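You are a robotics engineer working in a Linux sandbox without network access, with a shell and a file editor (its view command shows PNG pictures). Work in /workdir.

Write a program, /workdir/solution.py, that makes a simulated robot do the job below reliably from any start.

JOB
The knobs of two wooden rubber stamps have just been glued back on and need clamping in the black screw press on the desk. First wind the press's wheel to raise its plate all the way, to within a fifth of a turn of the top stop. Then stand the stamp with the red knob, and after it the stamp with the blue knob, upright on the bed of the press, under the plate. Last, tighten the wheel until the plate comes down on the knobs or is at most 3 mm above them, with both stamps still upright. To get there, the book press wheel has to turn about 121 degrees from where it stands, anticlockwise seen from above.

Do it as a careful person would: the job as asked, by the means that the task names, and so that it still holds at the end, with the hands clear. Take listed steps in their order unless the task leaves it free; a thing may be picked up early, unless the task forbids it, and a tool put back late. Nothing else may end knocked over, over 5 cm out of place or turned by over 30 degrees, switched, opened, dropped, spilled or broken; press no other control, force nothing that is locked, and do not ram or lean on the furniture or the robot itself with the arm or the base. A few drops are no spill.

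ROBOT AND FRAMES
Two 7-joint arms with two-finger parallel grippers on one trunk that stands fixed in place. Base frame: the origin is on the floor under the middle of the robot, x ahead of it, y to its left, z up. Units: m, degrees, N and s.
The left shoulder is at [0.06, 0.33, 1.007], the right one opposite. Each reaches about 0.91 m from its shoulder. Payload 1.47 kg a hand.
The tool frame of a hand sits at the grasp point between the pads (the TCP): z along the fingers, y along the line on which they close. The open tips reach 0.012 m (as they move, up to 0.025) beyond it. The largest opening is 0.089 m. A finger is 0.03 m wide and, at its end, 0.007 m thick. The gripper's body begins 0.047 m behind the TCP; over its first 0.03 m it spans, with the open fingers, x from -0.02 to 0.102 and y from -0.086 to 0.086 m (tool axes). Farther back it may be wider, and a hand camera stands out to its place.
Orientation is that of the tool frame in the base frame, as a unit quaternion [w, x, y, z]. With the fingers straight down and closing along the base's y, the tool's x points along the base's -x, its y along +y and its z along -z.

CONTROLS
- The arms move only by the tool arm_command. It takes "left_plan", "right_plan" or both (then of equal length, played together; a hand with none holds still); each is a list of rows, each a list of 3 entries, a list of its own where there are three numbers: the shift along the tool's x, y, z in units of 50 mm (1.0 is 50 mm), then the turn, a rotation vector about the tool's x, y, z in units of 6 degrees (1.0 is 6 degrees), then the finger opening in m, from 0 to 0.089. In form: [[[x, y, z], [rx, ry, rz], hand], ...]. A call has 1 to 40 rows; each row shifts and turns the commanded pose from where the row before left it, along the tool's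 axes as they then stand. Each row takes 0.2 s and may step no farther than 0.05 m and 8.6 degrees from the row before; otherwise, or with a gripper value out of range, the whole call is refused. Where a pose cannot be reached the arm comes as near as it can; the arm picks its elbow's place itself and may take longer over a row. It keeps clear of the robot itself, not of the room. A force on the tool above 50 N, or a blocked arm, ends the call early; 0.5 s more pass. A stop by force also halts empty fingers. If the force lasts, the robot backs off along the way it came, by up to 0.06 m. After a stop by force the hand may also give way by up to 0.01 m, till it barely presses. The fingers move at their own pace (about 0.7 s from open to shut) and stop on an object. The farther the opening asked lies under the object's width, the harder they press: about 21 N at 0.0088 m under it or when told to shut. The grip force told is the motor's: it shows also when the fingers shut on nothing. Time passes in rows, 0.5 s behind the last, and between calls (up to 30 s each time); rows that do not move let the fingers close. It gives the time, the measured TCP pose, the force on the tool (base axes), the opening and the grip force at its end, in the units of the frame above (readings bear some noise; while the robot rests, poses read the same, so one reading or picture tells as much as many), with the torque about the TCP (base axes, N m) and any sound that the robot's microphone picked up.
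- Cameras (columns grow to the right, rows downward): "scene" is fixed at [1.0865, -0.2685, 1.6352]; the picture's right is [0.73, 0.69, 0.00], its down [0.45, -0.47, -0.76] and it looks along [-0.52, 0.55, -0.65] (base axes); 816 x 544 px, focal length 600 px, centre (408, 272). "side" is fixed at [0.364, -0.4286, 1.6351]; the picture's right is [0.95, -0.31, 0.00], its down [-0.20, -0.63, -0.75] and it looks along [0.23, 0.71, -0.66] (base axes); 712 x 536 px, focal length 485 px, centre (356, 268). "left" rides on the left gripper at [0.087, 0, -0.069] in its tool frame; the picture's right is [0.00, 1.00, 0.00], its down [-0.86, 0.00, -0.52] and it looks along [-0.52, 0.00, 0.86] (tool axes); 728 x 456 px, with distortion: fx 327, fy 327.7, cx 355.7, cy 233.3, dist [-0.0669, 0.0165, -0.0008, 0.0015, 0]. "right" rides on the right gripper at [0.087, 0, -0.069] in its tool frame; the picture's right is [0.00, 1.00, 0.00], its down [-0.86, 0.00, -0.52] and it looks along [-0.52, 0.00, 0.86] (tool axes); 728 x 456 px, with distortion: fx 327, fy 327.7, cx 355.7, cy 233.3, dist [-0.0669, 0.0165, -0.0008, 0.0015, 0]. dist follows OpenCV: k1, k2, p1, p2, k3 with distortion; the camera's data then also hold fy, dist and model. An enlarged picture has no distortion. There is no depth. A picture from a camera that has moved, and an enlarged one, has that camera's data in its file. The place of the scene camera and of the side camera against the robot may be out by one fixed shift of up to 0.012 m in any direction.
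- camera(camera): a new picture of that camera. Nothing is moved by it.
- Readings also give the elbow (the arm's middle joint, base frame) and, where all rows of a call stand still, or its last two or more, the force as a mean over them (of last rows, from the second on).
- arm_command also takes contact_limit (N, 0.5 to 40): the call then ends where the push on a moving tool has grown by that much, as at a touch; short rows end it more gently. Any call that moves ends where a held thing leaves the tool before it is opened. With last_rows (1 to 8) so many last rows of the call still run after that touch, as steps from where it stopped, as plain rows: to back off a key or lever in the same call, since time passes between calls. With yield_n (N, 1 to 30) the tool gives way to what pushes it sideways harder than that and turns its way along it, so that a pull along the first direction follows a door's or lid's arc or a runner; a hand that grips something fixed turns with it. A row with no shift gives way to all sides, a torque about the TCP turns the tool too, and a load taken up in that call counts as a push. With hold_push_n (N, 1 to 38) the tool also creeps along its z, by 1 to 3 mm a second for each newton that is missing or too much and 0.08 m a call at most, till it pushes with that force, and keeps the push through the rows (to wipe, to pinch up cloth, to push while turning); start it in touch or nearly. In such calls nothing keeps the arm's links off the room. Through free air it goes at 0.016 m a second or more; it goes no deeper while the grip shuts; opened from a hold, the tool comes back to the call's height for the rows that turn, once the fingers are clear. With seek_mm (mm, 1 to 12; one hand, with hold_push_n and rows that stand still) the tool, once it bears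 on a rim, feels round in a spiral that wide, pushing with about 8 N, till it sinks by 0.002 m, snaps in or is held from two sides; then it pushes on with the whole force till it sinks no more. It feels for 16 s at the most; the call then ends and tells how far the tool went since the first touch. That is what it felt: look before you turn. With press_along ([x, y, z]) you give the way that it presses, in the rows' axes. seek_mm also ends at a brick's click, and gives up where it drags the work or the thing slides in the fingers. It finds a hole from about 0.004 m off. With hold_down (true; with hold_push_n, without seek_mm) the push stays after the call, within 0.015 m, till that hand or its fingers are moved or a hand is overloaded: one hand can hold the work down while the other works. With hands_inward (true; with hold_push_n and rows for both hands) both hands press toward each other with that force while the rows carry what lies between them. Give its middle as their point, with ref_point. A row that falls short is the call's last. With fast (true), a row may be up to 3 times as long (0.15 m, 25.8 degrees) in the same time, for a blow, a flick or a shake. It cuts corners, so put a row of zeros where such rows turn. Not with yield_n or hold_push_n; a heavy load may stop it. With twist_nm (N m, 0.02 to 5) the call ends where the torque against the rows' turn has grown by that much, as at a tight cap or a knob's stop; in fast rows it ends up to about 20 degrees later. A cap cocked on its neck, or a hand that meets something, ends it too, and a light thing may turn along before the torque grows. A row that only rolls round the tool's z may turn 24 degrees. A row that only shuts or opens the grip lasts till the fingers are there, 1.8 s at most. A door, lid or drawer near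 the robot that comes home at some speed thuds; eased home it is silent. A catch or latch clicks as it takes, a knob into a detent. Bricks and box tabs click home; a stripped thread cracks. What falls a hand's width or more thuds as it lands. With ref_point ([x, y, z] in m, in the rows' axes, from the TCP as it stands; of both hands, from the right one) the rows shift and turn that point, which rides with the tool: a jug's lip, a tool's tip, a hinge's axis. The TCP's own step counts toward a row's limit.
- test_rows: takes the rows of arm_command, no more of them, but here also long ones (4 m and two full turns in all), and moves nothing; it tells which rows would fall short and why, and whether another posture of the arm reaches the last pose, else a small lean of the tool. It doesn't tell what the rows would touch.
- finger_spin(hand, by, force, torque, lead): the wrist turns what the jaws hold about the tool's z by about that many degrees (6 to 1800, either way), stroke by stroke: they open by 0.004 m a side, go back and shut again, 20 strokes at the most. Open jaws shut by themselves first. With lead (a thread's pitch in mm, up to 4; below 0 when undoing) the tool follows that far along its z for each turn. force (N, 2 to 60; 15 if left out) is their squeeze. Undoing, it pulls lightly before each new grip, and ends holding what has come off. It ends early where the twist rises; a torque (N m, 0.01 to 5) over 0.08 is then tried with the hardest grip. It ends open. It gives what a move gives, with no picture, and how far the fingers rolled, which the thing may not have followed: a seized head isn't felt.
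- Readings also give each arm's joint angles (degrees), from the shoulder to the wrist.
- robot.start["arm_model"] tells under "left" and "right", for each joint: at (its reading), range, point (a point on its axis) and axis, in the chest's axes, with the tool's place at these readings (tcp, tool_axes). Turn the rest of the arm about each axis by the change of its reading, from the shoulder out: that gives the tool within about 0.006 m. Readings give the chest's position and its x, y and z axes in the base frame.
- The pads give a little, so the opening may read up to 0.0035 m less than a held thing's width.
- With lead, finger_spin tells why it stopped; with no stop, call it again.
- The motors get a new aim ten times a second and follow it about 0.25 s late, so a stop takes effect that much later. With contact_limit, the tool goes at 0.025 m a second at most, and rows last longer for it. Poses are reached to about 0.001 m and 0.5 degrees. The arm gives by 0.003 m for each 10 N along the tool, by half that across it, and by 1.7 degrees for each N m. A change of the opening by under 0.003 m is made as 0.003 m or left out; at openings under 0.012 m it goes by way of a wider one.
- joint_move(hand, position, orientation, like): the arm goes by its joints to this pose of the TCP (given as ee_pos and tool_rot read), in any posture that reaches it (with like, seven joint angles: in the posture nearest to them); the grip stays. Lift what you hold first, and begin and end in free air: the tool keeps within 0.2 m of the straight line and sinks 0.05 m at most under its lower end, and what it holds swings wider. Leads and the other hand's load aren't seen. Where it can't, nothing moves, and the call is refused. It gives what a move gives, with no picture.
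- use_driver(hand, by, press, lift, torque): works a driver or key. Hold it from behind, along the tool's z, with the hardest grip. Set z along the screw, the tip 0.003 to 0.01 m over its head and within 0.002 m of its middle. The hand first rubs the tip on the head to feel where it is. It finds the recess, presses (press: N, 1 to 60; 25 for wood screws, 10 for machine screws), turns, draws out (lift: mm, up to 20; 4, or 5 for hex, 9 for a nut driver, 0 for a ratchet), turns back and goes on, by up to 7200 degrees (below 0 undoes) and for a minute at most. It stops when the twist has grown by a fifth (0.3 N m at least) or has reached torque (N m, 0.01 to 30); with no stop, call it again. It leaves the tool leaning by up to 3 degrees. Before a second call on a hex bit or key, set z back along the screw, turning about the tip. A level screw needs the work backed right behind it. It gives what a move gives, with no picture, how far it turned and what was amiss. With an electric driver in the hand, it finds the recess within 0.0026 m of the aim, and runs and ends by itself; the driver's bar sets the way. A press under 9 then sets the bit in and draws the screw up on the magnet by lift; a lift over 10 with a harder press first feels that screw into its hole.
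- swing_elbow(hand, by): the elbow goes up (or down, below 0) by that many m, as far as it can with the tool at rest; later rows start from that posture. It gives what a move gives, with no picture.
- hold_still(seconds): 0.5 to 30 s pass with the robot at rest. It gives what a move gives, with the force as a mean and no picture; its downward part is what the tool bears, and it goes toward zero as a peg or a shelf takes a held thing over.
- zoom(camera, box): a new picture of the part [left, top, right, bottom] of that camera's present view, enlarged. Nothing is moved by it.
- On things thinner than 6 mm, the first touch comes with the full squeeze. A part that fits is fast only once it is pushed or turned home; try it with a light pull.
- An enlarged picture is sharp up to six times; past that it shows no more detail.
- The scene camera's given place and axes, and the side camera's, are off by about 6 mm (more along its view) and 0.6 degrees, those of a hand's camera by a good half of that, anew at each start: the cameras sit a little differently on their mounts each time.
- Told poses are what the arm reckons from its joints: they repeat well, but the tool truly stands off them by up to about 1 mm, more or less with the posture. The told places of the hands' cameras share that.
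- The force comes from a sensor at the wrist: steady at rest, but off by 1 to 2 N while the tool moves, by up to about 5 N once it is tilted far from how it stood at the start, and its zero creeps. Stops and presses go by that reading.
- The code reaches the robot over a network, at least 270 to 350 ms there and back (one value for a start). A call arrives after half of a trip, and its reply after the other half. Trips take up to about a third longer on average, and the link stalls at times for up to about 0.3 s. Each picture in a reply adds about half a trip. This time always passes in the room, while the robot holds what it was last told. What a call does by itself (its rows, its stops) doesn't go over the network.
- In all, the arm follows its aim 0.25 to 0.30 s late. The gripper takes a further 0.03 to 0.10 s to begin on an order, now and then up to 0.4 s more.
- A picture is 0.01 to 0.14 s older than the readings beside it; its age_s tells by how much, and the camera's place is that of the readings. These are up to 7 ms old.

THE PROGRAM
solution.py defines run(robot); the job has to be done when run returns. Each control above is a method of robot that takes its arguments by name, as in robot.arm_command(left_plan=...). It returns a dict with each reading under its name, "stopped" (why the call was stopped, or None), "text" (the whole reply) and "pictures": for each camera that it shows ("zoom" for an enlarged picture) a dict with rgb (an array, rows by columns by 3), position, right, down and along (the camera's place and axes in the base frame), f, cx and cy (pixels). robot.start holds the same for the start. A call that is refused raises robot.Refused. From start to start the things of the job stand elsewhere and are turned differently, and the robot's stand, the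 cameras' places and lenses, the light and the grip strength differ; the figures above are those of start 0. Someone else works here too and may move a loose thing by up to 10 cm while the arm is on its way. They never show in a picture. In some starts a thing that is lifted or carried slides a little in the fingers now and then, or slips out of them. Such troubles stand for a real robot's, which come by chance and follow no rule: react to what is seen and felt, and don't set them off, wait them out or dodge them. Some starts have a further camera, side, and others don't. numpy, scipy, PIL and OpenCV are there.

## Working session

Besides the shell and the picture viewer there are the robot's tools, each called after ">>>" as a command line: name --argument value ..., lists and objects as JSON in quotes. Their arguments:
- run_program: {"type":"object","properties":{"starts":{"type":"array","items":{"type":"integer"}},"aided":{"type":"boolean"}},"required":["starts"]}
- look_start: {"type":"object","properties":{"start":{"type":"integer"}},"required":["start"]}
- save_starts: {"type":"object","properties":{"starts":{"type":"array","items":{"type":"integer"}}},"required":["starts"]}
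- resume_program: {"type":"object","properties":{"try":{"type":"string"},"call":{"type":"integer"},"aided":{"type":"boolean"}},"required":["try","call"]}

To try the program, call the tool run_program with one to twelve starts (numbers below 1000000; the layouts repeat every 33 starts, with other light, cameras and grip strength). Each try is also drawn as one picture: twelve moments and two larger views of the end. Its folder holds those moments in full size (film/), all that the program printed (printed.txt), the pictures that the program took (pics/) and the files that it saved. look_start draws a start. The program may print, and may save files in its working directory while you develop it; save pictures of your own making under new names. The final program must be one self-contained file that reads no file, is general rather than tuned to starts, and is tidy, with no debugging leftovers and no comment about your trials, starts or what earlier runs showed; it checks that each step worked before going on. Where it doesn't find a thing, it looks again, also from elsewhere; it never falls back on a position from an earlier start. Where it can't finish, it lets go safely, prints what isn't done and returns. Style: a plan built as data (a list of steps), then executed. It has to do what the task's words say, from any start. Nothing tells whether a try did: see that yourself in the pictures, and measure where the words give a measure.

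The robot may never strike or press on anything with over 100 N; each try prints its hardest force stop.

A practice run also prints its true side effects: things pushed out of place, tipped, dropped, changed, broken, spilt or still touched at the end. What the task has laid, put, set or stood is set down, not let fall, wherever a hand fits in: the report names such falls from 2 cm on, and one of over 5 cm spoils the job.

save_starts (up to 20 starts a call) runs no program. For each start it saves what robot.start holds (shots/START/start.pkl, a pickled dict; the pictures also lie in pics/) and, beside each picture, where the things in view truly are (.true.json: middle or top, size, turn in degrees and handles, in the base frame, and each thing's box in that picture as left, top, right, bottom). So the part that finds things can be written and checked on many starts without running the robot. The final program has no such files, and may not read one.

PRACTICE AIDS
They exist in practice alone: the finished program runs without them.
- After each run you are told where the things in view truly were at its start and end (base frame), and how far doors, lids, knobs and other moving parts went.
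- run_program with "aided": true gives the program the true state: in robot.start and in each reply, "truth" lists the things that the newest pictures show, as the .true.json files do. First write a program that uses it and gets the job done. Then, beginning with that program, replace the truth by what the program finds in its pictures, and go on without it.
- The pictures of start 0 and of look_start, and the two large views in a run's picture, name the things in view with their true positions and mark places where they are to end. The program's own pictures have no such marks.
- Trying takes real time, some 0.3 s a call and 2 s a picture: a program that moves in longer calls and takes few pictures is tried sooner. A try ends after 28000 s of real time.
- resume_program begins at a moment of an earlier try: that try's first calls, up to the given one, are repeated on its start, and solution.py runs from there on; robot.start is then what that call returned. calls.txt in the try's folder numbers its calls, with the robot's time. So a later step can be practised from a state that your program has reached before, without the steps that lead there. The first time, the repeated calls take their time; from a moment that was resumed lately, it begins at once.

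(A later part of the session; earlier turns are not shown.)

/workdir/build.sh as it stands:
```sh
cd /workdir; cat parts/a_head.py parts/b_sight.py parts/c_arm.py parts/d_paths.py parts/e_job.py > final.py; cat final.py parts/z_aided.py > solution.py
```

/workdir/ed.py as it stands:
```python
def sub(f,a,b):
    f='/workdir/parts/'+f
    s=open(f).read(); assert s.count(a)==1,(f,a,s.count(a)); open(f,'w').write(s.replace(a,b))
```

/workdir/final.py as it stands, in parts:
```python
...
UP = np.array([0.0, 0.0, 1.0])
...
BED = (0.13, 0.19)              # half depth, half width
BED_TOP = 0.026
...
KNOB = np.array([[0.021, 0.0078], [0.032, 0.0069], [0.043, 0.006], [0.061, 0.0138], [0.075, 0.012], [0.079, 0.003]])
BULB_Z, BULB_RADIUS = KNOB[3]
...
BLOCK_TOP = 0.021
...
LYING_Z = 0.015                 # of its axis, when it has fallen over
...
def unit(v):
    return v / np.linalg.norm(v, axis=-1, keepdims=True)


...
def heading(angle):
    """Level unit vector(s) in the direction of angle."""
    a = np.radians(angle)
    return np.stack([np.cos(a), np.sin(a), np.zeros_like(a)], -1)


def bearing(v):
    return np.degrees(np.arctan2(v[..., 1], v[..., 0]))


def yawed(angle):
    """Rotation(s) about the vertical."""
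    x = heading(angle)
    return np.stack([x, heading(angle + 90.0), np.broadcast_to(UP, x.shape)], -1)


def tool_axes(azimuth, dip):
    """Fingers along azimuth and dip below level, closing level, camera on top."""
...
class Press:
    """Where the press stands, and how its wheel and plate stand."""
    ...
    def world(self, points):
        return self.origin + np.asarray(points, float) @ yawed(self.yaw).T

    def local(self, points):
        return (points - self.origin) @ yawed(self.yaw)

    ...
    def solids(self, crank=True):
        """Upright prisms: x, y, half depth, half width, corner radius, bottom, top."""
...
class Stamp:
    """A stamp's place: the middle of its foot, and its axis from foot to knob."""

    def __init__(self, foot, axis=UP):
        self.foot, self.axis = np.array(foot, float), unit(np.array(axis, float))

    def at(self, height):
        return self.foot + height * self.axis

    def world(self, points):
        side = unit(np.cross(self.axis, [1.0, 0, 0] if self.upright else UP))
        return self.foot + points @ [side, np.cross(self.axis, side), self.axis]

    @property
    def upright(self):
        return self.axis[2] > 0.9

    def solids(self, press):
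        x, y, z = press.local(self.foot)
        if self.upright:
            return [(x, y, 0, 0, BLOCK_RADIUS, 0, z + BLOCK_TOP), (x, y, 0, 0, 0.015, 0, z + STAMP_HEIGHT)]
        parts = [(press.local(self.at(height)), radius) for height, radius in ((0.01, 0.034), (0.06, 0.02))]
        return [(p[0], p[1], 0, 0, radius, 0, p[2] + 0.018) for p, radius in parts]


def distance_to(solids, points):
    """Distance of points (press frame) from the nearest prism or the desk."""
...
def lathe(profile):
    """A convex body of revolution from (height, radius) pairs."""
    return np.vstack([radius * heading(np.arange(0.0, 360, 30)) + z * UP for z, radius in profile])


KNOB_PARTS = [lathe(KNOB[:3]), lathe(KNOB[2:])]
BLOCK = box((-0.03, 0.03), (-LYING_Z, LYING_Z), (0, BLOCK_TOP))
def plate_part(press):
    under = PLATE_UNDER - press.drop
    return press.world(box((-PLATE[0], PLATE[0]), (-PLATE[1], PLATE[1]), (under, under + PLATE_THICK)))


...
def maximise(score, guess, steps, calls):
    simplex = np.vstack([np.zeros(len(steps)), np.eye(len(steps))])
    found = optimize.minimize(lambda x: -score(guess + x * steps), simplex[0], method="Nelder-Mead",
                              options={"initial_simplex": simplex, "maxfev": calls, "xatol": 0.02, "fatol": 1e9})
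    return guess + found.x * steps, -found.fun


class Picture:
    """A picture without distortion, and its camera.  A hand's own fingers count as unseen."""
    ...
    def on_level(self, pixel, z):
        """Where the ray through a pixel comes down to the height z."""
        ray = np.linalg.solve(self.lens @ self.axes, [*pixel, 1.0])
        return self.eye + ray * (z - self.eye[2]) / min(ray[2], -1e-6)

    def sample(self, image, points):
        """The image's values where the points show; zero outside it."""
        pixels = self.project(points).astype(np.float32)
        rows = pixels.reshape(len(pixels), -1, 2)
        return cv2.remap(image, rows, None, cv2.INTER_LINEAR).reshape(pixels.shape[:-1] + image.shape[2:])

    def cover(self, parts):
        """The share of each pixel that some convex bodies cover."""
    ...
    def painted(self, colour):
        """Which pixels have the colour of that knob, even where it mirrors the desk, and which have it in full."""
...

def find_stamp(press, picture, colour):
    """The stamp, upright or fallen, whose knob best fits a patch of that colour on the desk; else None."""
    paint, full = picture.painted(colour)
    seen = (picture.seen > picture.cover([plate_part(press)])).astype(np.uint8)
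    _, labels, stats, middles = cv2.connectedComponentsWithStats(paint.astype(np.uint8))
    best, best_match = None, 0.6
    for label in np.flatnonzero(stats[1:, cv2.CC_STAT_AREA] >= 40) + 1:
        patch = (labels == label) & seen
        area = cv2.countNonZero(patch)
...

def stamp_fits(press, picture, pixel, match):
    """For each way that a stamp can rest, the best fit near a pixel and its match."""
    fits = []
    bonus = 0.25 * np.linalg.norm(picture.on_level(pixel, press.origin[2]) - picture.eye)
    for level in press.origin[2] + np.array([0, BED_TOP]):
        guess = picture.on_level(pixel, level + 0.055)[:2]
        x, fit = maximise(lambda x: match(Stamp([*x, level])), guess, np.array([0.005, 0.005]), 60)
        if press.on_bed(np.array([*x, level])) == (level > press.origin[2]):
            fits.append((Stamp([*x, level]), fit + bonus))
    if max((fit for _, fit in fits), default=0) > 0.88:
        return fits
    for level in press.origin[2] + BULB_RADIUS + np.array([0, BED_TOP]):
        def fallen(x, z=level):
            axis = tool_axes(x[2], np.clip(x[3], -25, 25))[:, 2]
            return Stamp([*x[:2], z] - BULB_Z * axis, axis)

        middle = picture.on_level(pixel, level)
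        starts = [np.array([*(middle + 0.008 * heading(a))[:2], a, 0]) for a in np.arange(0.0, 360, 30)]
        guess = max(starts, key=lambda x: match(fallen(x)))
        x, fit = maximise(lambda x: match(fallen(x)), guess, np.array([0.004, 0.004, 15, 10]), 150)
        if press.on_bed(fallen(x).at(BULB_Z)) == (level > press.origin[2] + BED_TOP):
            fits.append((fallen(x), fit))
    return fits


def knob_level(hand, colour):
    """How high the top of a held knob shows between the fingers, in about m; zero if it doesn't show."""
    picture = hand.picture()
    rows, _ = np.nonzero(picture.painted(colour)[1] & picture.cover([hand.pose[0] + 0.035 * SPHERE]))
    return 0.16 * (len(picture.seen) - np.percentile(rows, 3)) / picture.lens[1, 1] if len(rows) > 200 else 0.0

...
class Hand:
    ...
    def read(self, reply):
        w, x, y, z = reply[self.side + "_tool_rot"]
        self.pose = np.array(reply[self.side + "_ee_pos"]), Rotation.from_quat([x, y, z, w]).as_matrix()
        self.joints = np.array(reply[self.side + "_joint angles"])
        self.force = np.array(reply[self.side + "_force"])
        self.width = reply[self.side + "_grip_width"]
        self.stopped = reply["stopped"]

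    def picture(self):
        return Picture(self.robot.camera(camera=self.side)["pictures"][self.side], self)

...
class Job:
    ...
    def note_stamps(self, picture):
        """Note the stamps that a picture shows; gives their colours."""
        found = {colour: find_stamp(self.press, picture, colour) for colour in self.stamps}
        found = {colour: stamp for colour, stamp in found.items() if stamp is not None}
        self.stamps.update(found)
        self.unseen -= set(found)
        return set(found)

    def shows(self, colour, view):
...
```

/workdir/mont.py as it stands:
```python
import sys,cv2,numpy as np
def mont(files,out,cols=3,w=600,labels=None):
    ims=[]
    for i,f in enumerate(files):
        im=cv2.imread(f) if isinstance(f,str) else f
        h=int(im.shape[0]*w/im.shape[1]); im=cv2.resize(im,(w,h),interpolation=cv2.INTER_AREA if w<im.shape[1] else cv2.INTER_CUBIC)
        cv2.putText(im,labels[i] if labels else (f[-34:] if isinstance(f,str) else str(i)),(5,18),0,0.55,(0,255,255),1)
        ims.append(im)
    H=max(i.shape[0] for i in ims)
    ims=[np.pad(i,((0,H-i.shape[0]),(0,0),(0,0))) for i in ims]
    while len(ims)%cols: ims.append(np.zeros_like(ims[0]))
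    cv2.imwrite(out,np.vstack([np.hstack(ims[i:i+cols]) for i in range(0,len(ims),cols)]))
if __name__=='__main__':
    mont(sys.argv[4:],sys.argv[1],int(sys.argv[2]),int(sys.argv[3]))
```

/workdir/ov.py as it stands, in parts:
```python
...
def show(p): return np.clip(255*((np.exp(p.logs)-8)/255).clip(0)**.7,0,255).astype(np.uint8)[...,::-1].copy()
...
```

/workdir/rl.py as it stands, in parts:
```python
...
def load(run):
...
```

View /workdir/runs/023_start30/film.png

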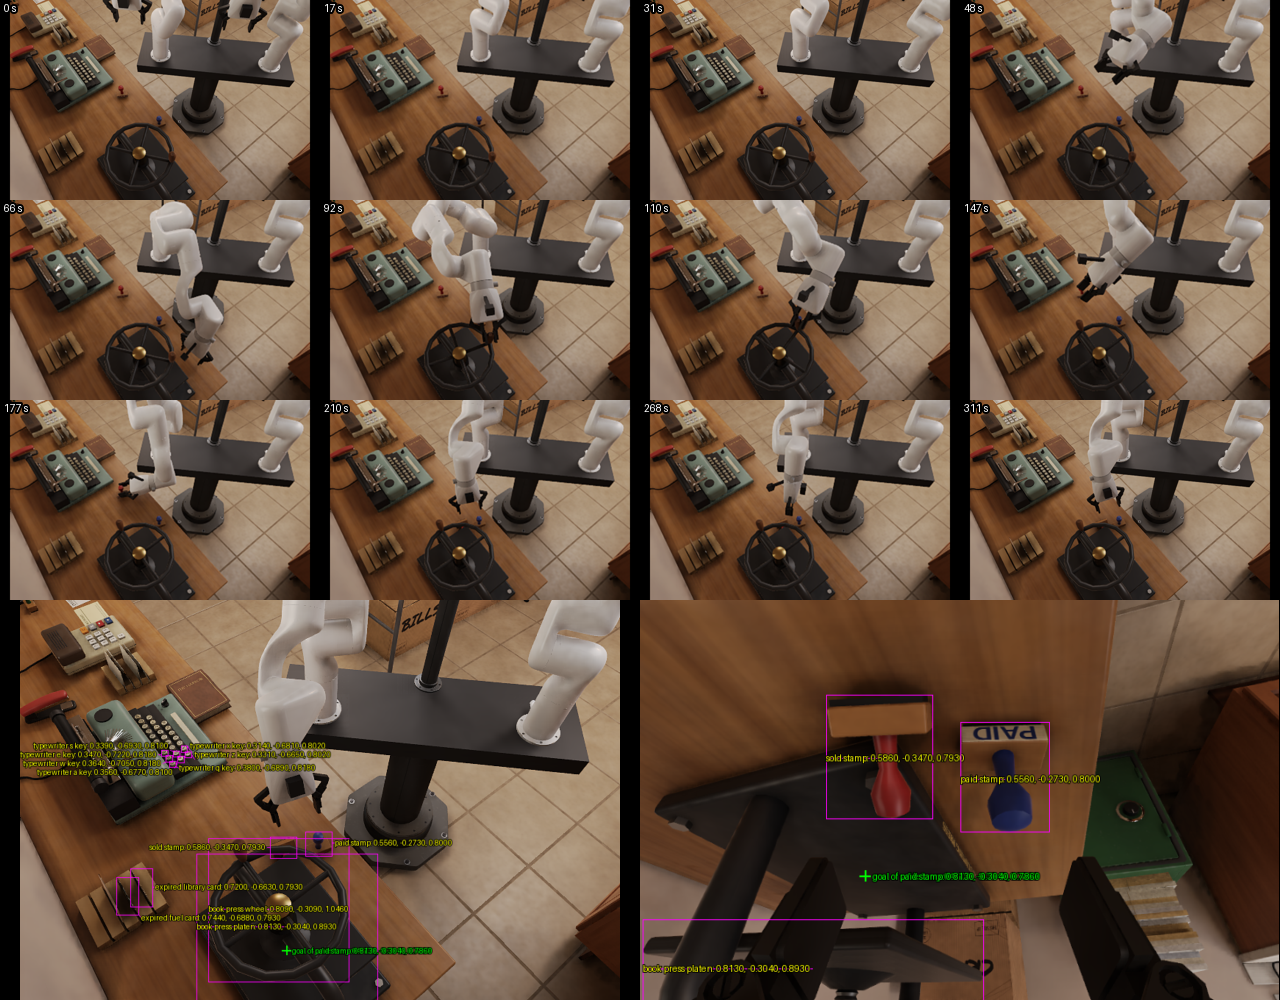

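```bash
cd /workdir && cat rl.py stest.py t4.py ed.py; ls runs/023_start30/pics | head -80; python3 -c "
import json;d=json.load(open('runs/023_start30/t119.json'));print([t for t in d['truth'] if 'stamp' in t['name']])"
```

```text
"""load pictures of a dev run together with their truth"""
import json,glob,os,numpy as np,cv2
from final import *
class H: camera_shift=np.zeros(3)
def load(run):
    ts=sorted(glob.glob(run+'/t[0-9]*.json')); ps=[p for p in sorted(glob.glob(run+'/pics/*.png')) if not os.path.basename(p).startswith('000') and ('left' in p[-10:] or 'right' in p[-10:])]
    out=[]
    for t,p in zip(ts,ps):
        d=json.load(open(t)); c=json.load(open(p[:-4]+'.json'))
        assert np.allclose(c['position'],d['cam']['position'],atol=2e-4),(t,p)
        h=H(); h.pose=np.array(d['ee']),np.array(d['R']); h.width=d['w']; h.camera_shift=np.array(d.get('shift',[0,0,0.]))
        data=dict(d['cam']); data['rgb']=cv2.imread(p)[...,::-1].copy()
        P=d['press']; press=P and Press(P[:3],P[3],P[4],P[5])
        out.append(dict(n=int(os.path.basename(t)[1:4]),file=p,data=data,hand=h,press=press,truth={x['name']:x for x in d['truth']}))
    return out
import sys
from rl import *
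from ptest import Fake,true_press
NM={'red':'sold stamp','blue':'paid stamp'}
def err(st,t):
    if st is None: return '   -  '
    if t is None: return '  ?!  '
    return '%4.1f%s'%(1000*np.linalg.norm((st.at(.04)-t['centre'])[:2]),'  ' if st.upright else 'T ')
for a in sys.argv[1:]:
    if a.isdigit():
        r=Fake(int(a)); tp=true_press(r.th['book press wheel'])
        ps=[Picture(d,Hand(r,s) if s in('left','right') else None) for s,d in sorted(r.start['pictures'].items())]
        print('%3s'%a,' | '.join(''.join(err(find_stamp(tp,p,c),r.th[NM[c]]) for p in ps) for c in NM),flush=True)
    else:
        print(a)
        for c in NM:
            print(' ',c,''.join('%d:'%e['n']+err(find_stamp(e['press'],Picture(e['data'],e['hand']),c),e['truth'].get(NM[c])).strip()+' ' for e in load(a) if e['press'] and (e['hand'].width>.04) and (e['hand'].pose[0][2]<1.0 or e['n']<12)),flush=True)
import final
from rl import *
from mont import mont
fits=[]
_f=final.stamp_fits
def f(press,pic,pixel,match):
    r=_f(press,pic,pixel,match); fits.extend(r); return r
final.stamp_fits=f
ims=[]; labs=[]
import sys
for a in sys.argv[1:]:
    run,n,c=a.split(':'); e=[e for e in load('runs/'+run) if e['n']==int(n)][0]; fits.clear()
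    P=Picture(e['data'],e['hand']); find_stamp(e['press'],P,c); t=e['truth']['sold stamp' if c=='red' else 'paid stamp']
    u,v=P.project(np.array(t['centre'])).astype(int); R=70; u=np.clip(u,R,728-R); v=np.clip(v,R,456-R)
    rgb=np.clip(np.exp(P.logs)-8,0,255).astype(np.uint8)[...,::-1]; cr=lambda im:cv2.resize(im[v-R:v+R,u-R:u+R],None,fx=3,fy=3,interpolation=cv2.INTER_NEAREST)
    im=cr(rgb).copy(); a_,b_=P.painted(c); m=cr(np.dstack([a_*255,b_*255,P.seen*80]).astype(np.uint8)).copy()
    for s,fit in fits:
        k=cr(P.cover([s.world(p) for p in KNOB_PARTS])); cs,_=cv2.findContours(k,0,1)
        for x in (m,): cv2.drawContours(x,cs,-1,(0,200,0) if s.upright else (0,0,255),1)
    ims+=[im,m]; labs+=[a[4:],' '.join('%.2f'%x[1] for x in fits)]
mont(ims,'view/a.png',4,350,labels=labs)
def sub(f,a,b):
    f='/workdir/parts/'+f
    s=open(f).read(); assert s.count(a)==1,(f,a,s.count(a)); open(f,'w').write(s.replace(a,b))
000_left.json
000_left.png
000_right.json
000_right.png
000_scene.json
000_scene.png
000_side.json
000_side.png
019_left.json
019_left.png
020_right.json
020_right.png
022_scene.json
022_scene.png
028_left.json
028_left.png
029_right.json
029_right.png
030_scene.json
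030_scene.png
045_right.json
045_right.png
051_right.json
051_right.png
055_right.json
055_right.png
068_right.json
068_right.png
077_right.json
077_right.png
084_right.json
084_right.png
091_right.json
091_right.png
097_right.json
097_right.png
103_right.json
103_right.png
112_right.json
112_right.png
117_right.json
117_right.png
123_right.json
123_right.png
125_right.json
125_right.png
129_right.json
129_right.png
139_right.json
139_right.png
144_right.json
144_right.png
146_right.json
146_right.png
152_right.json
152_right.png
156_right.json
156_right.png
161_right.json
161_right.png
165_right.json
165_right.png
172_right.json
172_right.png
177_right.json
177_right.png
180_right.json
180_right.png
187_right.json
187_right.png
192_right.json
192_right.png
196_right.json
196_right.png
205_right.json
205_right.png
211_right.json
211_right.png
[{'name': 'sold stamp', 'centre': [0.586, -0.347, 0.793], 'size': [0.06, 0.03, 0.08], 'yaw': 121.0, 'tilt': 56, 'foot_top_z': [0.758, 0.828]}, {'name': 'paid stamp', 'centre': [0.556, -0.273, 0.8], 'size': [0.06, 0.03, 0.08], 'yaw': -60.0, 'tilt': 0, 'foot_top_z': [0.76, 0.84]}]
```

```bash
cd /workdir && cp -r parts parts_v22 && python3 - <<'E'
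from ed import sub
s=open('parts/b_sight.py').read()
a=s.index('def find_stamp('); b=s.index('def knob_level')
new='''class Sighting:
    """The patch that a knob covers in a picture, and the part of that picture in which it can show."""

    def __init__(self, picture, patch, seen):
        self.picture, self.patch, self.seen = picture, patch, seen
        self.area = cv2.countNonZero(patch)

    def overlap(self, stamp):
        knob = self.picture.cover([stamp.world(part) for part in KNOB_PARTS])
        if (self.picture.eye - stamp.at(BLOCK_TOP)) @ stamp.axis < 0:
            knob &= 1 - self.picture.cover([stamp.world(BLOCK)])
        both, shown = cv2.countNonZero(knob & self.patch), cv2.countNonZero(knob & self.seen)
        return both / (self.area + shown - both)

    def match(self, stamp):
        """The overlap, less what speaks against a stamp that is partly hidden or lies aslant."""
        hidden = 1 - self.picture.sample(self.seen, stamp.world(np.vstack(KNOB_PARTS))).mean()
        return self.overlap(stamp) - (0.25 * hidden if stamp.upright else hidden + 0.15 * abs(stamp.axis[2]))


def find_stamp(press, picture, colour):
    """The stamp, upright or fallen, whose knob best fits a patch of that colour on the desk; else None."""
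    paint, full = picture.painted(colour)
    seen = (picture.seen > picture.cover([plate_part(press)])).astype(np.uint8)
    _, labels, stats, middles = cv2.connectedComponentsWithStats(paint.astype(np.uint8))
    best, best_match = None, 0.6
    for label in np.flatnonzero(stats[1:, cv2.CC_STAT_AREA] >= 40) + 1:
        sighting = Sighting(picture, (labels == label) & seen, seen)
        near = np.array([picture.on_level(middles[label], press.origin[2] + z) for z in (0.015, 0.05, 0.085)])
        x, y, _ = press.local(near).T
        size = sighting.area * (np.linalg.norm(near - picture.eye, axis=1) / picture.lens[0, 0]) ** 2
        likely = (-0.36 < x) & (x < 0.15) & (-0.66 < y) & (y < 0.33) & (0.0002 < size) & (size < 0.0025)
        whole = sighting.area > 0.6 * stats[label, cv2.CC_STAT_AREA]
        if likely.any() and whole and full[sighting.patch > 0].mean() > 0.25:
            for stamp, fit in stamp_fits(press, picture, middles[label], sighting.match):
                if fit > best_match:
                    best, best_match = Stamp(stamp.foot, stamp.axis, [sighting]), fit
    return best


'''+s[s.index('def stamp_fits'):b]+'''def fit_together(press, earlier, latest):
    """The stamp, resting in whatever way, that fits the close sightings of two finds; latest if none does."""
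    sightings = [sighting for sighting in earlier.sightings[-2:] + latest.sightings
                 if np.linalg.norm(sighting.picture.eye - latest.foot) < 0.45]
    if len(sightings) < 2 or np.linalg.norm(earlier.at(BULB_Z) - latest.at(BULB_Z)) > 0.06:
        return latest

    def posed(guess, x):
        axis = unit(guess.world(np.array([*x[3:], 1.0])) - guess.foot)
        return Stamp(guess.at(BULB_Z) + x[:3] - BULB_Z * axis, axis, sightings)

    def score(stamp):
        gap = distance_to(press.solids(), press.local(stamp.world(np.vstack([BLOCK, *KNOB_PARTS])))).min()
        return np.mean([sighting.overlap(stamp) for sighting in sightings]) - (gap / 0.025) ** 2

    def improved(guess):
        steps = np.array([0.005, 0.005, 0.005, 0.25, 0.25])
        return posed(guess, maximise(lambda x: score(posed(guess, x)), np.zeros(5), steps, 150)[0])

    best = improved(max(map(improved, (earlier, latest)), key=score))
    return best if sightings[-1].overlap(best) > sightings[-1].overlap(latest) - 0.1 and score(best) > 0.7 else latest


'''
open('parts/b_sight.py','w').write(s[:a]+new+s[b:])
sub('a_head.py','''    """A stamp's place: the middle of its foot, and its axis from foot to knob."""

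    def __init__(self, foot, axis=UP):
        self.foot, self.axis = np.array(foot, float), unit(np.array(axis, float))
''','''    """A stamp's place: the middle of its foot, its axis from foot to knob, and the sightings that told them."""

    def __init__(self, foot, axis=UP, sightings=()):
        self.foot, self.axis = np.array(foot, float), unit(np.array(axis, float))
        self.sightings = list(sightings)
''')
sub('e_job.py','''        found = {colour: find_stamp(self.press, picture, colour) for colour in self.stamps}
        found = {colour: stamp for colour, stamp in found.items() if stamp is not None}
        self.stamps.update(found)
        self.unseen -= set(found)
        return set(found)
''','''        found = set()
        for colour, earlier in self.stamps.items():
            stamp = find_stamp(self.press, picture, colour)
            if stamp is not None:
                doubtful = earlier is not None and not (earlier.upright and stamp.upright)
                self.stamps[colour] = fit_together(self.press, earlier, stamp) if doubtful else stamp
                found.add(colour)
        self.unseen -= found
        return found
''')
E
sh build.sh
cat > ftest.py <<'E'
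import sys,time
from rl import *
np.set_printoptions(precision=2,suppress=True)
NM={'red':'sold stamp','blue':'paid stamp'}
def desc(st,t):
    tilt=np.degrees(np.arccos(st.axis[2]))
    return 'tilt %3.0f az %4.0f err %s'%(tilt,bearing(st.axis),(1000*(st.at(.04)-t['centre'])).round().astype(int))
for a in sys.argv[1:]:
    print(a); E=[e for e in load(a) if e['press'] and e['hand'].width>.04]
    for c in NM:
        ts=[i for i,e in enumerate(E) if NM[c] in e['truth'] and e['truth'][NM[c]]['tilt']>15]
        cur=None
        for i in ts:
            e=E[i]; t=e['truth'][NM[c]]; st=find_stamp(e['press'],Picture(e['data'],e['hand']),c)
            if st is None: print(' ',c,e['n'],None); continue
            t0=time.process_time(); one=st
            if cur is not None and not(cur.upright and st.upright): st=fit_together(e['press'],cur,st)
            print(' ',c,e['n'],'true',t['tilt'],t['yaw'],'|',desc(one,t),'%.2f'%one.sightings[0].overlap(one),'|',desc(st,t),np.array([s.overlap(st) for s in st.sightings]),'%.1fs'%(time.process_time()-t0),flush=True)
            cur=st
E
cat > rl.py <<'E'
"""load pictures of a dev run together with their truth"""
import json,glob,os,numpy as np,cv2
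from final import *
class H: camera_shift=np.zeros(3)
def load(run):
    ts=sorted(glob.glob(run+'/t[0-9]*.json')); ps=[p for p in sorted(glob.glob(run+'/pics/*.png')) if not os.path.basename(p).startswith('000') and ('left' in p[-10:] or 'right' in p[-10:])]
    out=[]
    for t,p in zip(ts,ps):
        d=json.load(open(t)); c=json.load(open(p[:-4]+'.json'))
        assert np.allclose(c['position'],d['cam']['position'],atol=2e-4),(t,p)
        h=H(); h.pose=np.array(d['ee']),np.array(d['R']); h.width=d['w']; h.camera_shift=np.array(d.get('shift',[0,0,0.]))
        data=dict(d['cam']); data['rgb']=cv2.imread(p)[...,::-1].copy()
        P=d['press']; press=P and Press(P[:3],P[3],P[4],P[5])
        out.append(dict(n=int(os.path.basename(t)[1:4]),file=p,data=data,hand=h,press=press,truth={x['name']:x for x in d['truth']}))
    return out
E
export OMP_NUM_THREADS=1; python3 ftest.py runs/023_start30 runs/022_start15 > f1.txt & python3 ftest.py runs/021_start11 runs/021_start20 runs/020_start11 runs/019_start9 > f2.txt; wait; cat f1.txt f2.txt
```

```text
runs/023_start30
  red 113 None
  red 117 true 56 121.0 | tilt  79 az   15 err [-2  0  3] 0.83 | tilt  79 az   15 err [-2  0  3] [0.83] 0.0s
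  red 119 true 56 121.0 | tilt  90 az   22 err [-1  1  7] 0.87 | tilt  78 az   20 err [-1  1  4] [0.84 0.87] 0.2s
  red 124 true 56 121.0 | tilt  65 az   30 err [ 2  0 -2] 0.82 | tilt  54 az   32 err [0 1 3] [0.87 0.9  0.91] 0.3s
  red 128 true 56 121.0 | tilt   0 az    0 err [-2 -1  7] 0.87 | tilt  54 az   32 err [0 0 2] [0.89 0.91 0.95] 0.3s
  red 132 true 56 121.0 | tilt  90 az   40 err [ 0 -3  7] 0.87 | tilt  55 az   32 err [1 0 2] [0.91 0.94 0.91] 0.3s
  red 136 true 56 121.0 | tilt   0 az    0 err [-5  1  7] 0.77 | tilt  54 az   31 err [1 0 2] [0.94 0.91 0.93] 0.3s
  red 142 true 56 121.0 | tilt  95 az   30 err [0 0 9] 0.91 | tilt  54 az   30 err [1 0 2] [0.92 0.92 0.93] 0.3s
  red 146 true 56 121.0 | tilt  70 az   30 err [ 2  0 -1] 0.87 | tilt  54 az   31 err [1 0 2] [0.92 0.93 0.93] 0.3s
  red 149 true 56 121.0 | tilt   0 az    0 err [-6  2  7] 0.73 | tilt  55 az   32 err [0 0 2] [0.92 0.93 0.92] 0.3s
  red 155 true 56 121.0 | tilt  91 az   32 err [ 0 -1  7] 0.89 | tilt  55 az   32 err [0 0 2] [0.94 0.92 0.91] 0.4s
  red 160 true 56 121.0 | tilt  65 az   32 err [ 2  0 -2] 0.82 | tilt  55 az   32 err [0 0 2] [0.92 0.91 0.91] 0.3s
  red 163 true 56 121.0 | tilt   0 az    0 err [-3 -2  7] 0.86 | tilt  55 az   32 err [0 0 2] [0.91 0.9  0.93] 0.3s
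  red 171 true 56 121.0 | tilt  90 az   29 err [-1  0  7] 0.89 | tilt  54 az   32 err [0 0 2] [0.89 0.95 0.92] 0.3s
  red 177 true 56 121.0 | tilt   0 az    0 err [-5  3  7] 0.70 | tilt  54 az   32 err [0 0 2] [0.95 0.92 0.91] 0.3s
runs/022_start15
  red 90 None
  red 96 true 91 78.0 | tilt  90 az  168 err [-6 -5 -1] 0.97 | tilt  90 az  168 err [-6 -5 -1] [0.97] 0.0s
  red 100 true 91 78.0 | tilt  94 az  167 err [-3 -5  0] 0.93 | tilt  99 az  168 err [-4 -5  5] [0.92 0.95] 0.2s
  red 103 true 91 78.0 | tilt  97 az  167 err [-3 -5  2] 0.94 | tilt 100 az  168 err [-4 -5  4] [0.92 0.94 0.94] 0.2s
  red 105 true 91 78.0 | tilt  95 az  167 err [-5 -5  1] 0.93 | tilt 103 az  167 err [-5 -5  6] [0.93 0.95 0.94] 0.2s
runs/021_start11
  red 53 true 91 99.0 | tilt  90 az -167 err [-4  1 -1] 0.90 | tilt  90 az -167 err [-4  1 -1] [0.9] 0.0s
  red 58 true 91 99.0 | tilt  92 az -171 err [-3 -1  0] 0.92 | tilt  92 az -171 err [-3 -1  0] [0.9  0.92] 0.2s
  red 60 true 91 99.0 | tilt  92 az -171 err [-2 -1  0] 0.90 | tilt  92 az -172 err [-3 -1  0] [0.9  0.92 0.9 ] 0.3s
  blue 103 true 108 30.0 | tilt   0 az    0 err [ 5 14 17] 0.72 | tilt   0 az    0 err [ 5 14 17] [0.72] 0.0s
  blue 107 true 108 30.0 | tilt 115 az   26 err [4 0 0] 0.94 | tilt 111 az   31 err [ 3 -1  0] [0.58 0.89] 0.2s
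  blue 125 true 108 30.0 | tilt 115 az   29 err [4 1 0] 0.95 | tilt 114 az   29 err [3 0 2] [0.53 0.93 0.94] 0.4s
  blue 137 true 108 30.0 | tilt 115 az   31 err [4 1 0] 0.94 | tilt 118 az   28 err [3 1 5] [0.95 0.97 0.96] 0.4s
  blue 148 true 108 30.0 | tilt 115 az   28 err [4 1 0] 0.94 | tilt 118 az   29 err [3 1 5] [0.96 0.98 0.96] 0.3s
  blue 160 true 108 30.0 | tilt 115 az   28 err [5 1 0] 0.93 | tilt 118 az   27 err [3 1 5] [0.96 0.97 0.97] 0.3s
  blue 172 true 108 30.0 | tilt 115 az   28 err [3 0 0] 0.95 | tilt 118 az   28 err [3 1 5] [0.96 0.96 0.94] 0.4s
  blue 183 true 108 30.0 | tilt 115 az   28 err [4 1 0] 0.93 | tilt 119 az   28 err [2 1 6] [0.96 0.96 0.96] 0.4s
  blue 195 true 108 30.0 | tilt 115 az   29 err [4 1 0] 0.95 | tilt 117 az   28 err [3 1 5] [0.95 0.96 0.97] 0.4s
  blue 208 true 108 30.0 | tilt 115 az   29 err [4 1 0] 0.95 | tilt 117 az   28 err [3 1 5] [0.96 0.97 0.95] 0.4s
runs/021_start20
  red 52 true 91 -138.0 | tilt  91 az  129 err [-4  0  0] 0.92 | tilt  91 az  129 err [-4  0  0] [0.92] 0.0s
  red 56 true 91 -138.0 | tilt  96 az  132 err [-2  0  2] 0.93 | tilt  96 az  132 err [-2  0  2] [0.91 0.93] 0.2s
  red 61 true 91 -138.0 | tilt  94 az  130 err [-1  1  1] 0.91 | tilt  95 az  132 err [-2  1  2] [0.9  0.93 0.88] 0.2s
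  red 63 true 91 -138.0 | tilt  94 az  132 err [-1  0  1] 0.92 | tilt  94 az  132 err [-2  1  2] [0.91 0.91 0.93] 0.2s
  red 179 true 91 102.0 | tilt  88 az   11 err [ 1  1 -1] 0.91 | tilt  88 az   11 err [ 1  1 -1] [0.91] 0.0s
  red 181 true 91 102.0 | tilt  89 az   11 err [ 0  0 -1] 0.90 | tilt  88 az   10 err [-1  1  3] [0.93 0.93] 0.2s
  red 190 true 91 102.0 | tilt  93 az   12 err [0 1 1] 0.95 | tilt  89 az   11 err [0 0 1] [0.91 0.92 0.93] 0.3s
  red 192 true 91 102.0 | tilt  94 az   14 err [0 0 1] 0.90 | tilt  94 az   12 err [1 0 2] [0.89 0.95 0.92] 0.2s
  blue 96 None
  blue 110 true 91 -96.0 | tilt  90 az  175 err [-2  1 -1] 0.93 | tilt  90 az  175 err [-2  1 -1] [0.93] 0.0s
  blue 113 true 91 -96.0 | tilt  95 az  173 err [0 1 1] 0.95 | tilt  96 az  173 err [-1  1  3] [0.94 0.95] 0.2s
  blue 115 true 91 -98.0 | tilt  94 az  172 err [0 0 1] 0.94 | tilt  94 az  172 err [0 0 1] [0.94] 0.0s
  blue 116 true 91 -98.0 | tilt  94 az  172 err [0 1 1] 0.94 | tilt  94 az  172 err [0 1 2] [0.95 0.95] 0.2s
  blue 121 true 91 -98.0 | tilt  91 az  172 err [0 2 0] 0.93 | tilt  94 az  172 err [-1  1  3] [0.95 0.96 0.95] 0.2s
  blue 123 true 91 -98.0 | tilt  90 az  172 err [-1  1  0] 0.94 | tilt  89 az  172 err [-1  1  2] [0.95 0.95 0.97] 0.3s
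  blue 237 None
  blue 247 true 91 36.0 | tilt  90 az  -55 err [ 1 -1 -1] 0.93 | tilt  90 az  -55 err [ 1 -1 -1] [0.93] 0.0s
  blue 252 true 91 36.0 | tilt  94 az  -53 err [ 1 -1  1] 0.95 | tilt  92 az  -54 err [ 1 -1  1] [0.93 0.95] 0.2s
  blue 254 true 91 36.0 | tilt  94 az  -53 err [ 0 -1  1] 0.97 | tilt  93 az  -53 err [ 0 -1  1] [0.92 0.95 0.97] 0.2s
runs/020_start11
runs/019_start9
```

```bash
cd /workdir && cat mc.py ptest.py; tail -30 mc1.txt
```

```text
"""Monte Carlo of carry planning: python mc.py fallen|moved seed count"""
from ptest import *
import final
np.set_printoptions(precision=3,suppress=True,linewidth=200)
mode,seed,N=sys.argv[1],int(sys.argv[2]),int(sys.argv[3]); rng=np.random.default_rng(seed)
def park(self,hand): hand.joints=np.array([15*np.sign(hand.arm.shoulder[1]),-30,0,75,0,105,0.])
Job.park=park
_bw=Job.best_way; LOG=[]
def bw(self,hand,room,ways,*a):
    r=_bw(self,hand,room,ways,*a); LOG.append((hand is self.hands[0],ways.args[-1],r is not None)); return r
Job.best_way=bw
for it in range(N):
    n=int(rng.choice([20,23,30]) if rng.random()<.2 else rng.integers(33)); r=Fake(n); J=Job(r); P=J.press=true_press(r.th['book press wheel']); P.drop=0; P.crank=270.
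    J.hands.sort(key=lambda h:np.linalg.norm(h.arm.shoulder-P.origin)); [J.park(h) for h in J.hands]
    for c,nm in(('red','sold stamp'),('blue','paid stamp')): J.stamps[c]=Stamp([*r.th[nm]['centre'][:2],.76])
    c=rng.choice(['red','blue'])
    if c=='blue': J.stamps['red']=Stamp(P.world([-.08,.055,BED_TOP]))
    o=J.stamps[OTHER[c]]; s0=P.local(J.stamps[c].foot)
    while True:
        if mode=='fallen':
            p=s0+(np.array([-.18,rng.uniform(-.07,.07),0])-s0)*(0 if rng.random()<.5 else rng.random()); a=rng.uniform(0,360); ax=heading(a)
            foot=p+ax*rng.uniform(.015,.04)+LYING_Z*UP; st=Stamp(P.world(foot),heading(a+P.yaw)); pts=P.local(st.world(np.vstack([BLOCK,KNOB_PARTS[1]])))
        else:
            a=rng.uniform(0,360); foot=s0+heading(a)*rng.uniform(.03,.1); st=Stamp(P.world(foot)); pts=P.local(st.world(lathe([(0,.025)])))
        if pts[:,0].min()<-.285 or pts[:,1].min()<-.53 or ((pts[:,0]>-.13)&(np.abs(pts[:,1])<.19)).any() or np.hypot(*(pts-P.local(o.foot)).T[:2]).min()<.022: continue
        break
    J.stamps[c]=st; t=time.time(); steps=[]
    for k in range(6):
        LOG.clear()
        try: col,hand,way,q=J.plan_carry(c)
        except Trouble: steps.append('FAIL'); break
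        aim=LOG[-1][1]; steps.append(('' if LOG[-1][0] else 'far:')+('' if col==c else 'other:')+str(aim)+('(%d)'%len(LOG) if len(LOG)>1 else ''))
        e=way['end'][0]; sp=P.world(way['spot'][0]); J.stamps[col]=Stamp(sp) if e[2,2]>.9 else Stamp(sp+LYING_Z*UP-.059*e[:,2],e[:,2])
        if P.under_plate(J.stamps[c]) or (mode=='fallen' and J.stamps[c].upright): break
    print('%2d %4s'%(n,c),P.local(st.at(BULB_Z))[:2],'dir %3d'%a,'other',(P.local(o.foot)-P.local(st.at(BULB_Z)))[:2],' '.join(steps),'%.0fs'%(time.time()-t),flush=True)
import pickle,json,glob,time,sys
from final import *
from mont import mont
np.set_printoptions(precision=4,suppress=True,linewidth=200)
class Fake:
    def __init__(s,n):
        s.start=pickle.load(open(f'shots/{n}/start.pkl','rb')); th={}
        for f in glob.glob(f'shots/{n}/pics/*.true.json'):
            for t in json.load(open(f))['things']: th[t['name']]=t
        s.th=th
def true_press(t):
    o=np.array(t['pivot'])-[0,0,.291]; a=bearing(np.array(t['handles'][0])-o)
    return Press(o,round(float(wrap(a-(270-t['now'])))/5)*5,t['now']/360*PITCH,270-t['now'])
if __name__=='__main__':
  for n in map(int,sys.argv[1:]):
    r=Fake(n); tp=true_press(r.th['book press wheel']); t=time.time()
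    hp=[Picture(r.start['pictures'][s],Hand(r,s)) for s in('left','right')]
    fp=[Picture(r.start['pictures'][s]) for s in('scene',)]
    p0=search_press(hp+fp); t1=time.time()
    p1,m=max((fit_press(p,hp+fp,.015) for p in p0),key=lambda f:f[1]); p0=p0[0]; p2,m2=fit_press(p1,hp,.004); t2=time.time()
    cr=[find_crank(p2,[p],np.arange(0.,360,1)) for p in hp+fp]+[find_crank(p2,hp+fp,np.arange(0.,360,1))]
    e=lambda p:np.r_[1000*(p.origin-tp.origin),p.yaw-tp.yaw].round(1)
    s=''
    for c,nm in(('red','sold stamp'),('blue','paid stamp')):
        for p in hp+fp:
            st=find_stamp(p2,p,c); s+=' None' if st is None else ' %d%s'%(1000*np.linalg.norm(st.foot[:2]-r.th[nm]['centre'][:2]),'' if st.tilt<1 else 'T')
    print(n,e(p0),e(p1),'%.2f'%m,e(p2),'%.2f'%m2,['%d %.2f'%c for c in cr],s,'%.1f %.1f %.1f'%(t1-t,t2-t1,time.time()-t2),flush=True)
26  red [-0.215 -0.408] dir  12 other [0.051 0.012] [0.036](2) 2s
15 blue [-0.116 -0.237] dir  55 other [0.036 0.292] [0.01] 0s
30 blue [-0.21  -0.121] dir  99 other [0.13  0.176] [0.01] 0s
23  red [-0.164 -0.416] dir  69 other [-0.059  0.056] stage(3) [0.01] 5s
32 blue [-0.18  -0.361] dir 343 other [0.1   0.416] [0.01] 0s
21 blue [-0.153 -0.359] dir 337 other [0.073 0.414] [0.01] 0s
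23  red [-0.128 -0.439] dir  33 other [-0.095  0.08 ] [0.01] 2s
21  red [-0.239 -0.43 ] dir 103 other [0.057 0.083] [0.036](2) 2s
17 blue [-0.179 -0.325] dir 218 other [0.099 0.38 ] [0.01] 0s
23 blue [-0.191 -0.313] dir  56 other [0.111 0.368] stage(3) [0.036](2) 7s
23  red [-0.176 -0.422] dir  77 other [-0.047  0.062] stage(3) [0.01] 5s
29 blue [-0.226 -0.356] dir 113 other [0.146 0.411] [0.01] 0s
25  red [-0.076 -0.352] dir  33 other [-0.16   0.058] [0.01] 2s
24  red [-0.225 -0.443] dir  47 other [0.041 0.064] stage(3) [0.01] 5s
15 blue [-0.184 -0.274] dir 150 other [0.104 0.329] [0.01] 0s
 0 blue [-0.196 -0.182] dir 167 other [0.116 0.237] [0.01] 0s
17 blue [-0.069 -0.288] dir  11 other [-0.011  0.343] [0.01] 0s
15 blue [-0.191 -0.36 ] dir 241 other [0.111 0.415] [0.01] 0s
30  red [-0.066 -0.385] dir  23 other [-0.137  0.225] [0.036](2) 2s
31 blue [-0.221 -0.195] dir 125 other [0.141 0.25 ] [0.01] 0s
23  red [-0.2   -0.412] dir  99 other [-0.023  0.052] stage(3) [0.01] 4s
26  red [-0.196 -0.43 ] dir 347 other [0.032 0.034] stage(3) [0.01] 4s
18  red [-0.249 -0.382] dir 223 other [0.095 0.055] [0.01] 1s
27 blue [-0.209 -0.082] dir  23 other [0.129 0.137] [0.01] 0s
30  red [-0.126 -0.427] dir 354 other [-0.078  0.268] [0.036](2) 2s
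16  red [-0.186 -0.411] dir 230 other [-0.056  0.223] [0.036](2) 2s
20  red [-0.183 -0.294] dir 289 other [-0.053  0.148] stage(3) [0.01] 4s
13 blue [-0.168 -0.21 ] dir 268 other [0.088 0.265] [0.01] 0s
11 blue [-0.12 -0.26] dir  64 other [0.04  0.315] [0.01] 0s
30  red [-0.222 -0.422] dir 177 other [0.018 0.262] [0.036](2) 2s
```

```bash
cd /workdir && python3 - <<'E'
s=open('mc.py').read()
s=s.replace("""        else:
            a=rng.uniform(0,360); foot=s0+""","""        elif mode=='leaning':
            p=np.array([rng.uniform(-.2,-.14),rng.uniform(-.24,.08),0]); a=rng.uniform(0,360); st=None
            for pitch in range(0,62,2):
                ax=tool_axes(a,-pitch)[:,2]; foot=p+heading(a)*(.03-LYING_Z*np.sin(np.radians(pitch)))+LYING_Z*np.cos(np.radians(pitch))*UP
                cand=Stamp(P.world(foot),yawed(P.yaw)@ax)
                kn=P.local(cand.world(lathe([(z,np.interp(z,*KNOB.T)) for z in np.arange(.022,.08,.004)]))); bl=P.local(cand.world(BLOCK))
                if not((np.abs(kn[:,:2])<BED).all(1)&(kn[:,2]<BED_TOP)).any(): st=cand; break
            if st is None or pitch==0 or (np.abs(bl[:,:2])<BED).all(1).any(): continue
            if np.hypot(*(np.vstack([kn,bl])-P.local(o.foot)).T[:2]).min()<.03: continue
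            break
        else:
            a=rng.uniform(0,360); foot=s0+""")
s=s.replace("(mode=='fallen' and","(mode!='moved' and").replace("'dir %3d'%a,","'dir %3d'%a,'z %.2f'%st.axis[2],")
open('mc.py','w').write(s)
E
export OMP_NUM_THREADS=1; timeout 550 python3 mc.py leaning 1 25 > mc1.txt & timeout 550 python3 mc.py leaning 2 25 > mc2.txt; wait; cat mc1.txt mc2.txt
```

```text
24 blue [-0.144  0.057] dir  64 z 0.28 other [ 0.064 -0.002] FAIL 7s
16  red [-0.121 -0.143] dir 359 z 0.44 other [-0.121 -0.045] turn(3) right 4s
 7 blue [-0.141 -0.013] dir  51 z 0.37 other [0.061 0.068] FAIL 7s
32  red [-0.113 -0.107] dir   7 z 0.44 other [-0.149 -0.23 ] turn(3) right 4s
20  red [-0.12  -0.166] dir  40 z 0.79 other [-0.116  0.021] right 0s
31  red [-0.124 -0.166] dir  59 z 0.72 other [-0.049 -0.096] right 1s
14 blue [-0.127 -0.095] dir  21 z 0.44 other [0.047 0.15 ] turn(3) right 5s
 2  red [-0.098 -0.185] dir  33 z 0.44 other [-0.129  0.004] right 1s
25 blue [-0.141 -0.053] dir  49 z 0.37 other [0.061 0.108] FAIL 8s
26 blue [-0.112 -0.028] dir 347 z 0.53 other [0.032 0.083] turn(3) right 4s
19 blue [-0.113  0.019] dir   7 z 0.59 other [0.033 0.036] turn(3) right 6s
23  red [-0.12  -0.182] dir  26 z 0.44 other [-0.103 -0.178] right 1s
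20  red [-0.133 -0.159] dir 313 z 0.41 other [-0.103  0.013] other:aside(7) FAIL 14s
32 blue [-0.123 -0.018] dir 342 z 0.44 other [0.043 0.073] turn(3) right 4s
 6  red [-0.143 -0.137] dir 308 z 0.34 other [-0.053 -0.242] FAIL 7s
 1  red [-0.142  0.073] dir  57 z 0.31 other [-0.009 -0.205] FAIL 7s
23  red [-0.111 -0.133] dir 357 z 0.56 other [-0.111 -0.227] turn(3) right 4s
18  red [-0.142 -0.045] dir  60 z 0.34 other [-0.012 -0.282] FAIL 7s
30 blue [-0.121 -0.176] dir  49 z 0.83 other [0.041 0.231] right 1s
16 blue [-0.119  0.014] dir 349 z 0.44 other [0.039 0.041] FAIL 6s
18  red [-0.113 -0.115] dir   5 z 0.50 other [-0.041 -0.212] turn(3) right 5s
28  red [-0.13  -0.169] dir 317 z 0.44 other [-0.022 -0.123] other:aside(7) FAIL 13s
31  red [-0.114 -0.1  ] dir 355 z 0.44 other [-0.059 -0.162] turn(3) right 3s
32 blue [-0.146 -0.164] dir 302 z 0.24 other [0.066 0.219] FAIL 7s
18 blue [-0.119 -0.171] dir 343 z 0.44 other [0.039 0.226] turn(3) right 4s
 3  red [-0.111 -0.189] dir  13 z 0.44 other [-0.149 -0.034] right 0s
19  red [-0.13   0.004] dir  40 z 0.44 other [-0.037 -0.169] turn(3) right 4s
30 blue [-0.121 -0.14 ] dir   3 z 0.44 other [0.041 0.195] turn(3) right 5s
16  red [-0.111 -0.07 ] dir   2 z 0.64 other [-0.131 -0.118] right 0s
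30  red [-0.12   0.043] dir 339 z 0.44 other [-0.084 -0.202] turn(3) turn(3) turn(3) turn(3) turn(3) turn(3) 16s
14 blue [-0.145 -0.145] dir  60 z 0.28 other [0.065 0.2  ] FAIL 8s
24  red [-0.147 -0.109] dir  64 z 0.14 other [-0.037 -0.27 ] FAIL 7s
22 blue [-0.146 -0.057] dir  65 z 0.17 other [0.066 0.112] FAIL 8s
19  red [-0.132  0.043] dir  38 z 0.41 other [-0.035 -0.208] FAIL 7s
13  red [-0.115 -0.089] dir 341 z 0.47 other [-0.052 -0.082] turn(3) right 4s
29  red [-0.116 -0.07 ] dir 358 z 0.44 other [-0.097 -0.315] turn(3) right 5s
 5  red [-0.094 -0.192] dir  30 z 0.44 other [-0.064  0.109] turn(3) right 4s
29  red [-0.146  0.071] dir  50 z 0.28 other [-0.067 -0.456] FAIL 7s
24  red [-0.113 -0.031] dir 349 z 0.59 other [-0.071 -0.348] turn(3) right 5s
20  red [-0.121 -0.154] dir  55 z 0.50 other [-0.115  0.008] right 0s
20  red [-0.127  0.027] dir  34 z 0.44 other [-0.109 -0.172] turn(3) right 3s
29 blue [-0.133  0.004] dir 320 z 0.44 other [0.053 0.051] turn(3) right 4s
20 blue [-0.139 -0.16 ] dir 307 z 0.37 other [0.059 0.215] FAIL 7s
27 blue [-0.111 -0.059] dir 352 z 0.59 other [0.031 0.114] turn(3) right 4s
 2 blue [-0.133  0.091] dir  39 z 0.41 other [ 0.053 -0.036] FAIL 7s
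 2  red [-0.136 -0.086] dir  47 z 0.37 other [-0.091 -0.095] other:aside(7) FAIL 13s
25 blue [-0.119 -0.042] dir 345 z 0.44 other [0.039 0.097] turn(3) right 4s
22 blue [-0.127 -0.127] dir 324 z 0.44 other [0.047 0.182] turn(3) right 4s
 6  red [-0.122 -0.006] dir 330 z 0.44 other [-0.074 -0.373] turn(3) right 4s
20 blue [-0.145  0.013] dir  56 z 0.24 other [0.065 0.042] FAIL 6s
```

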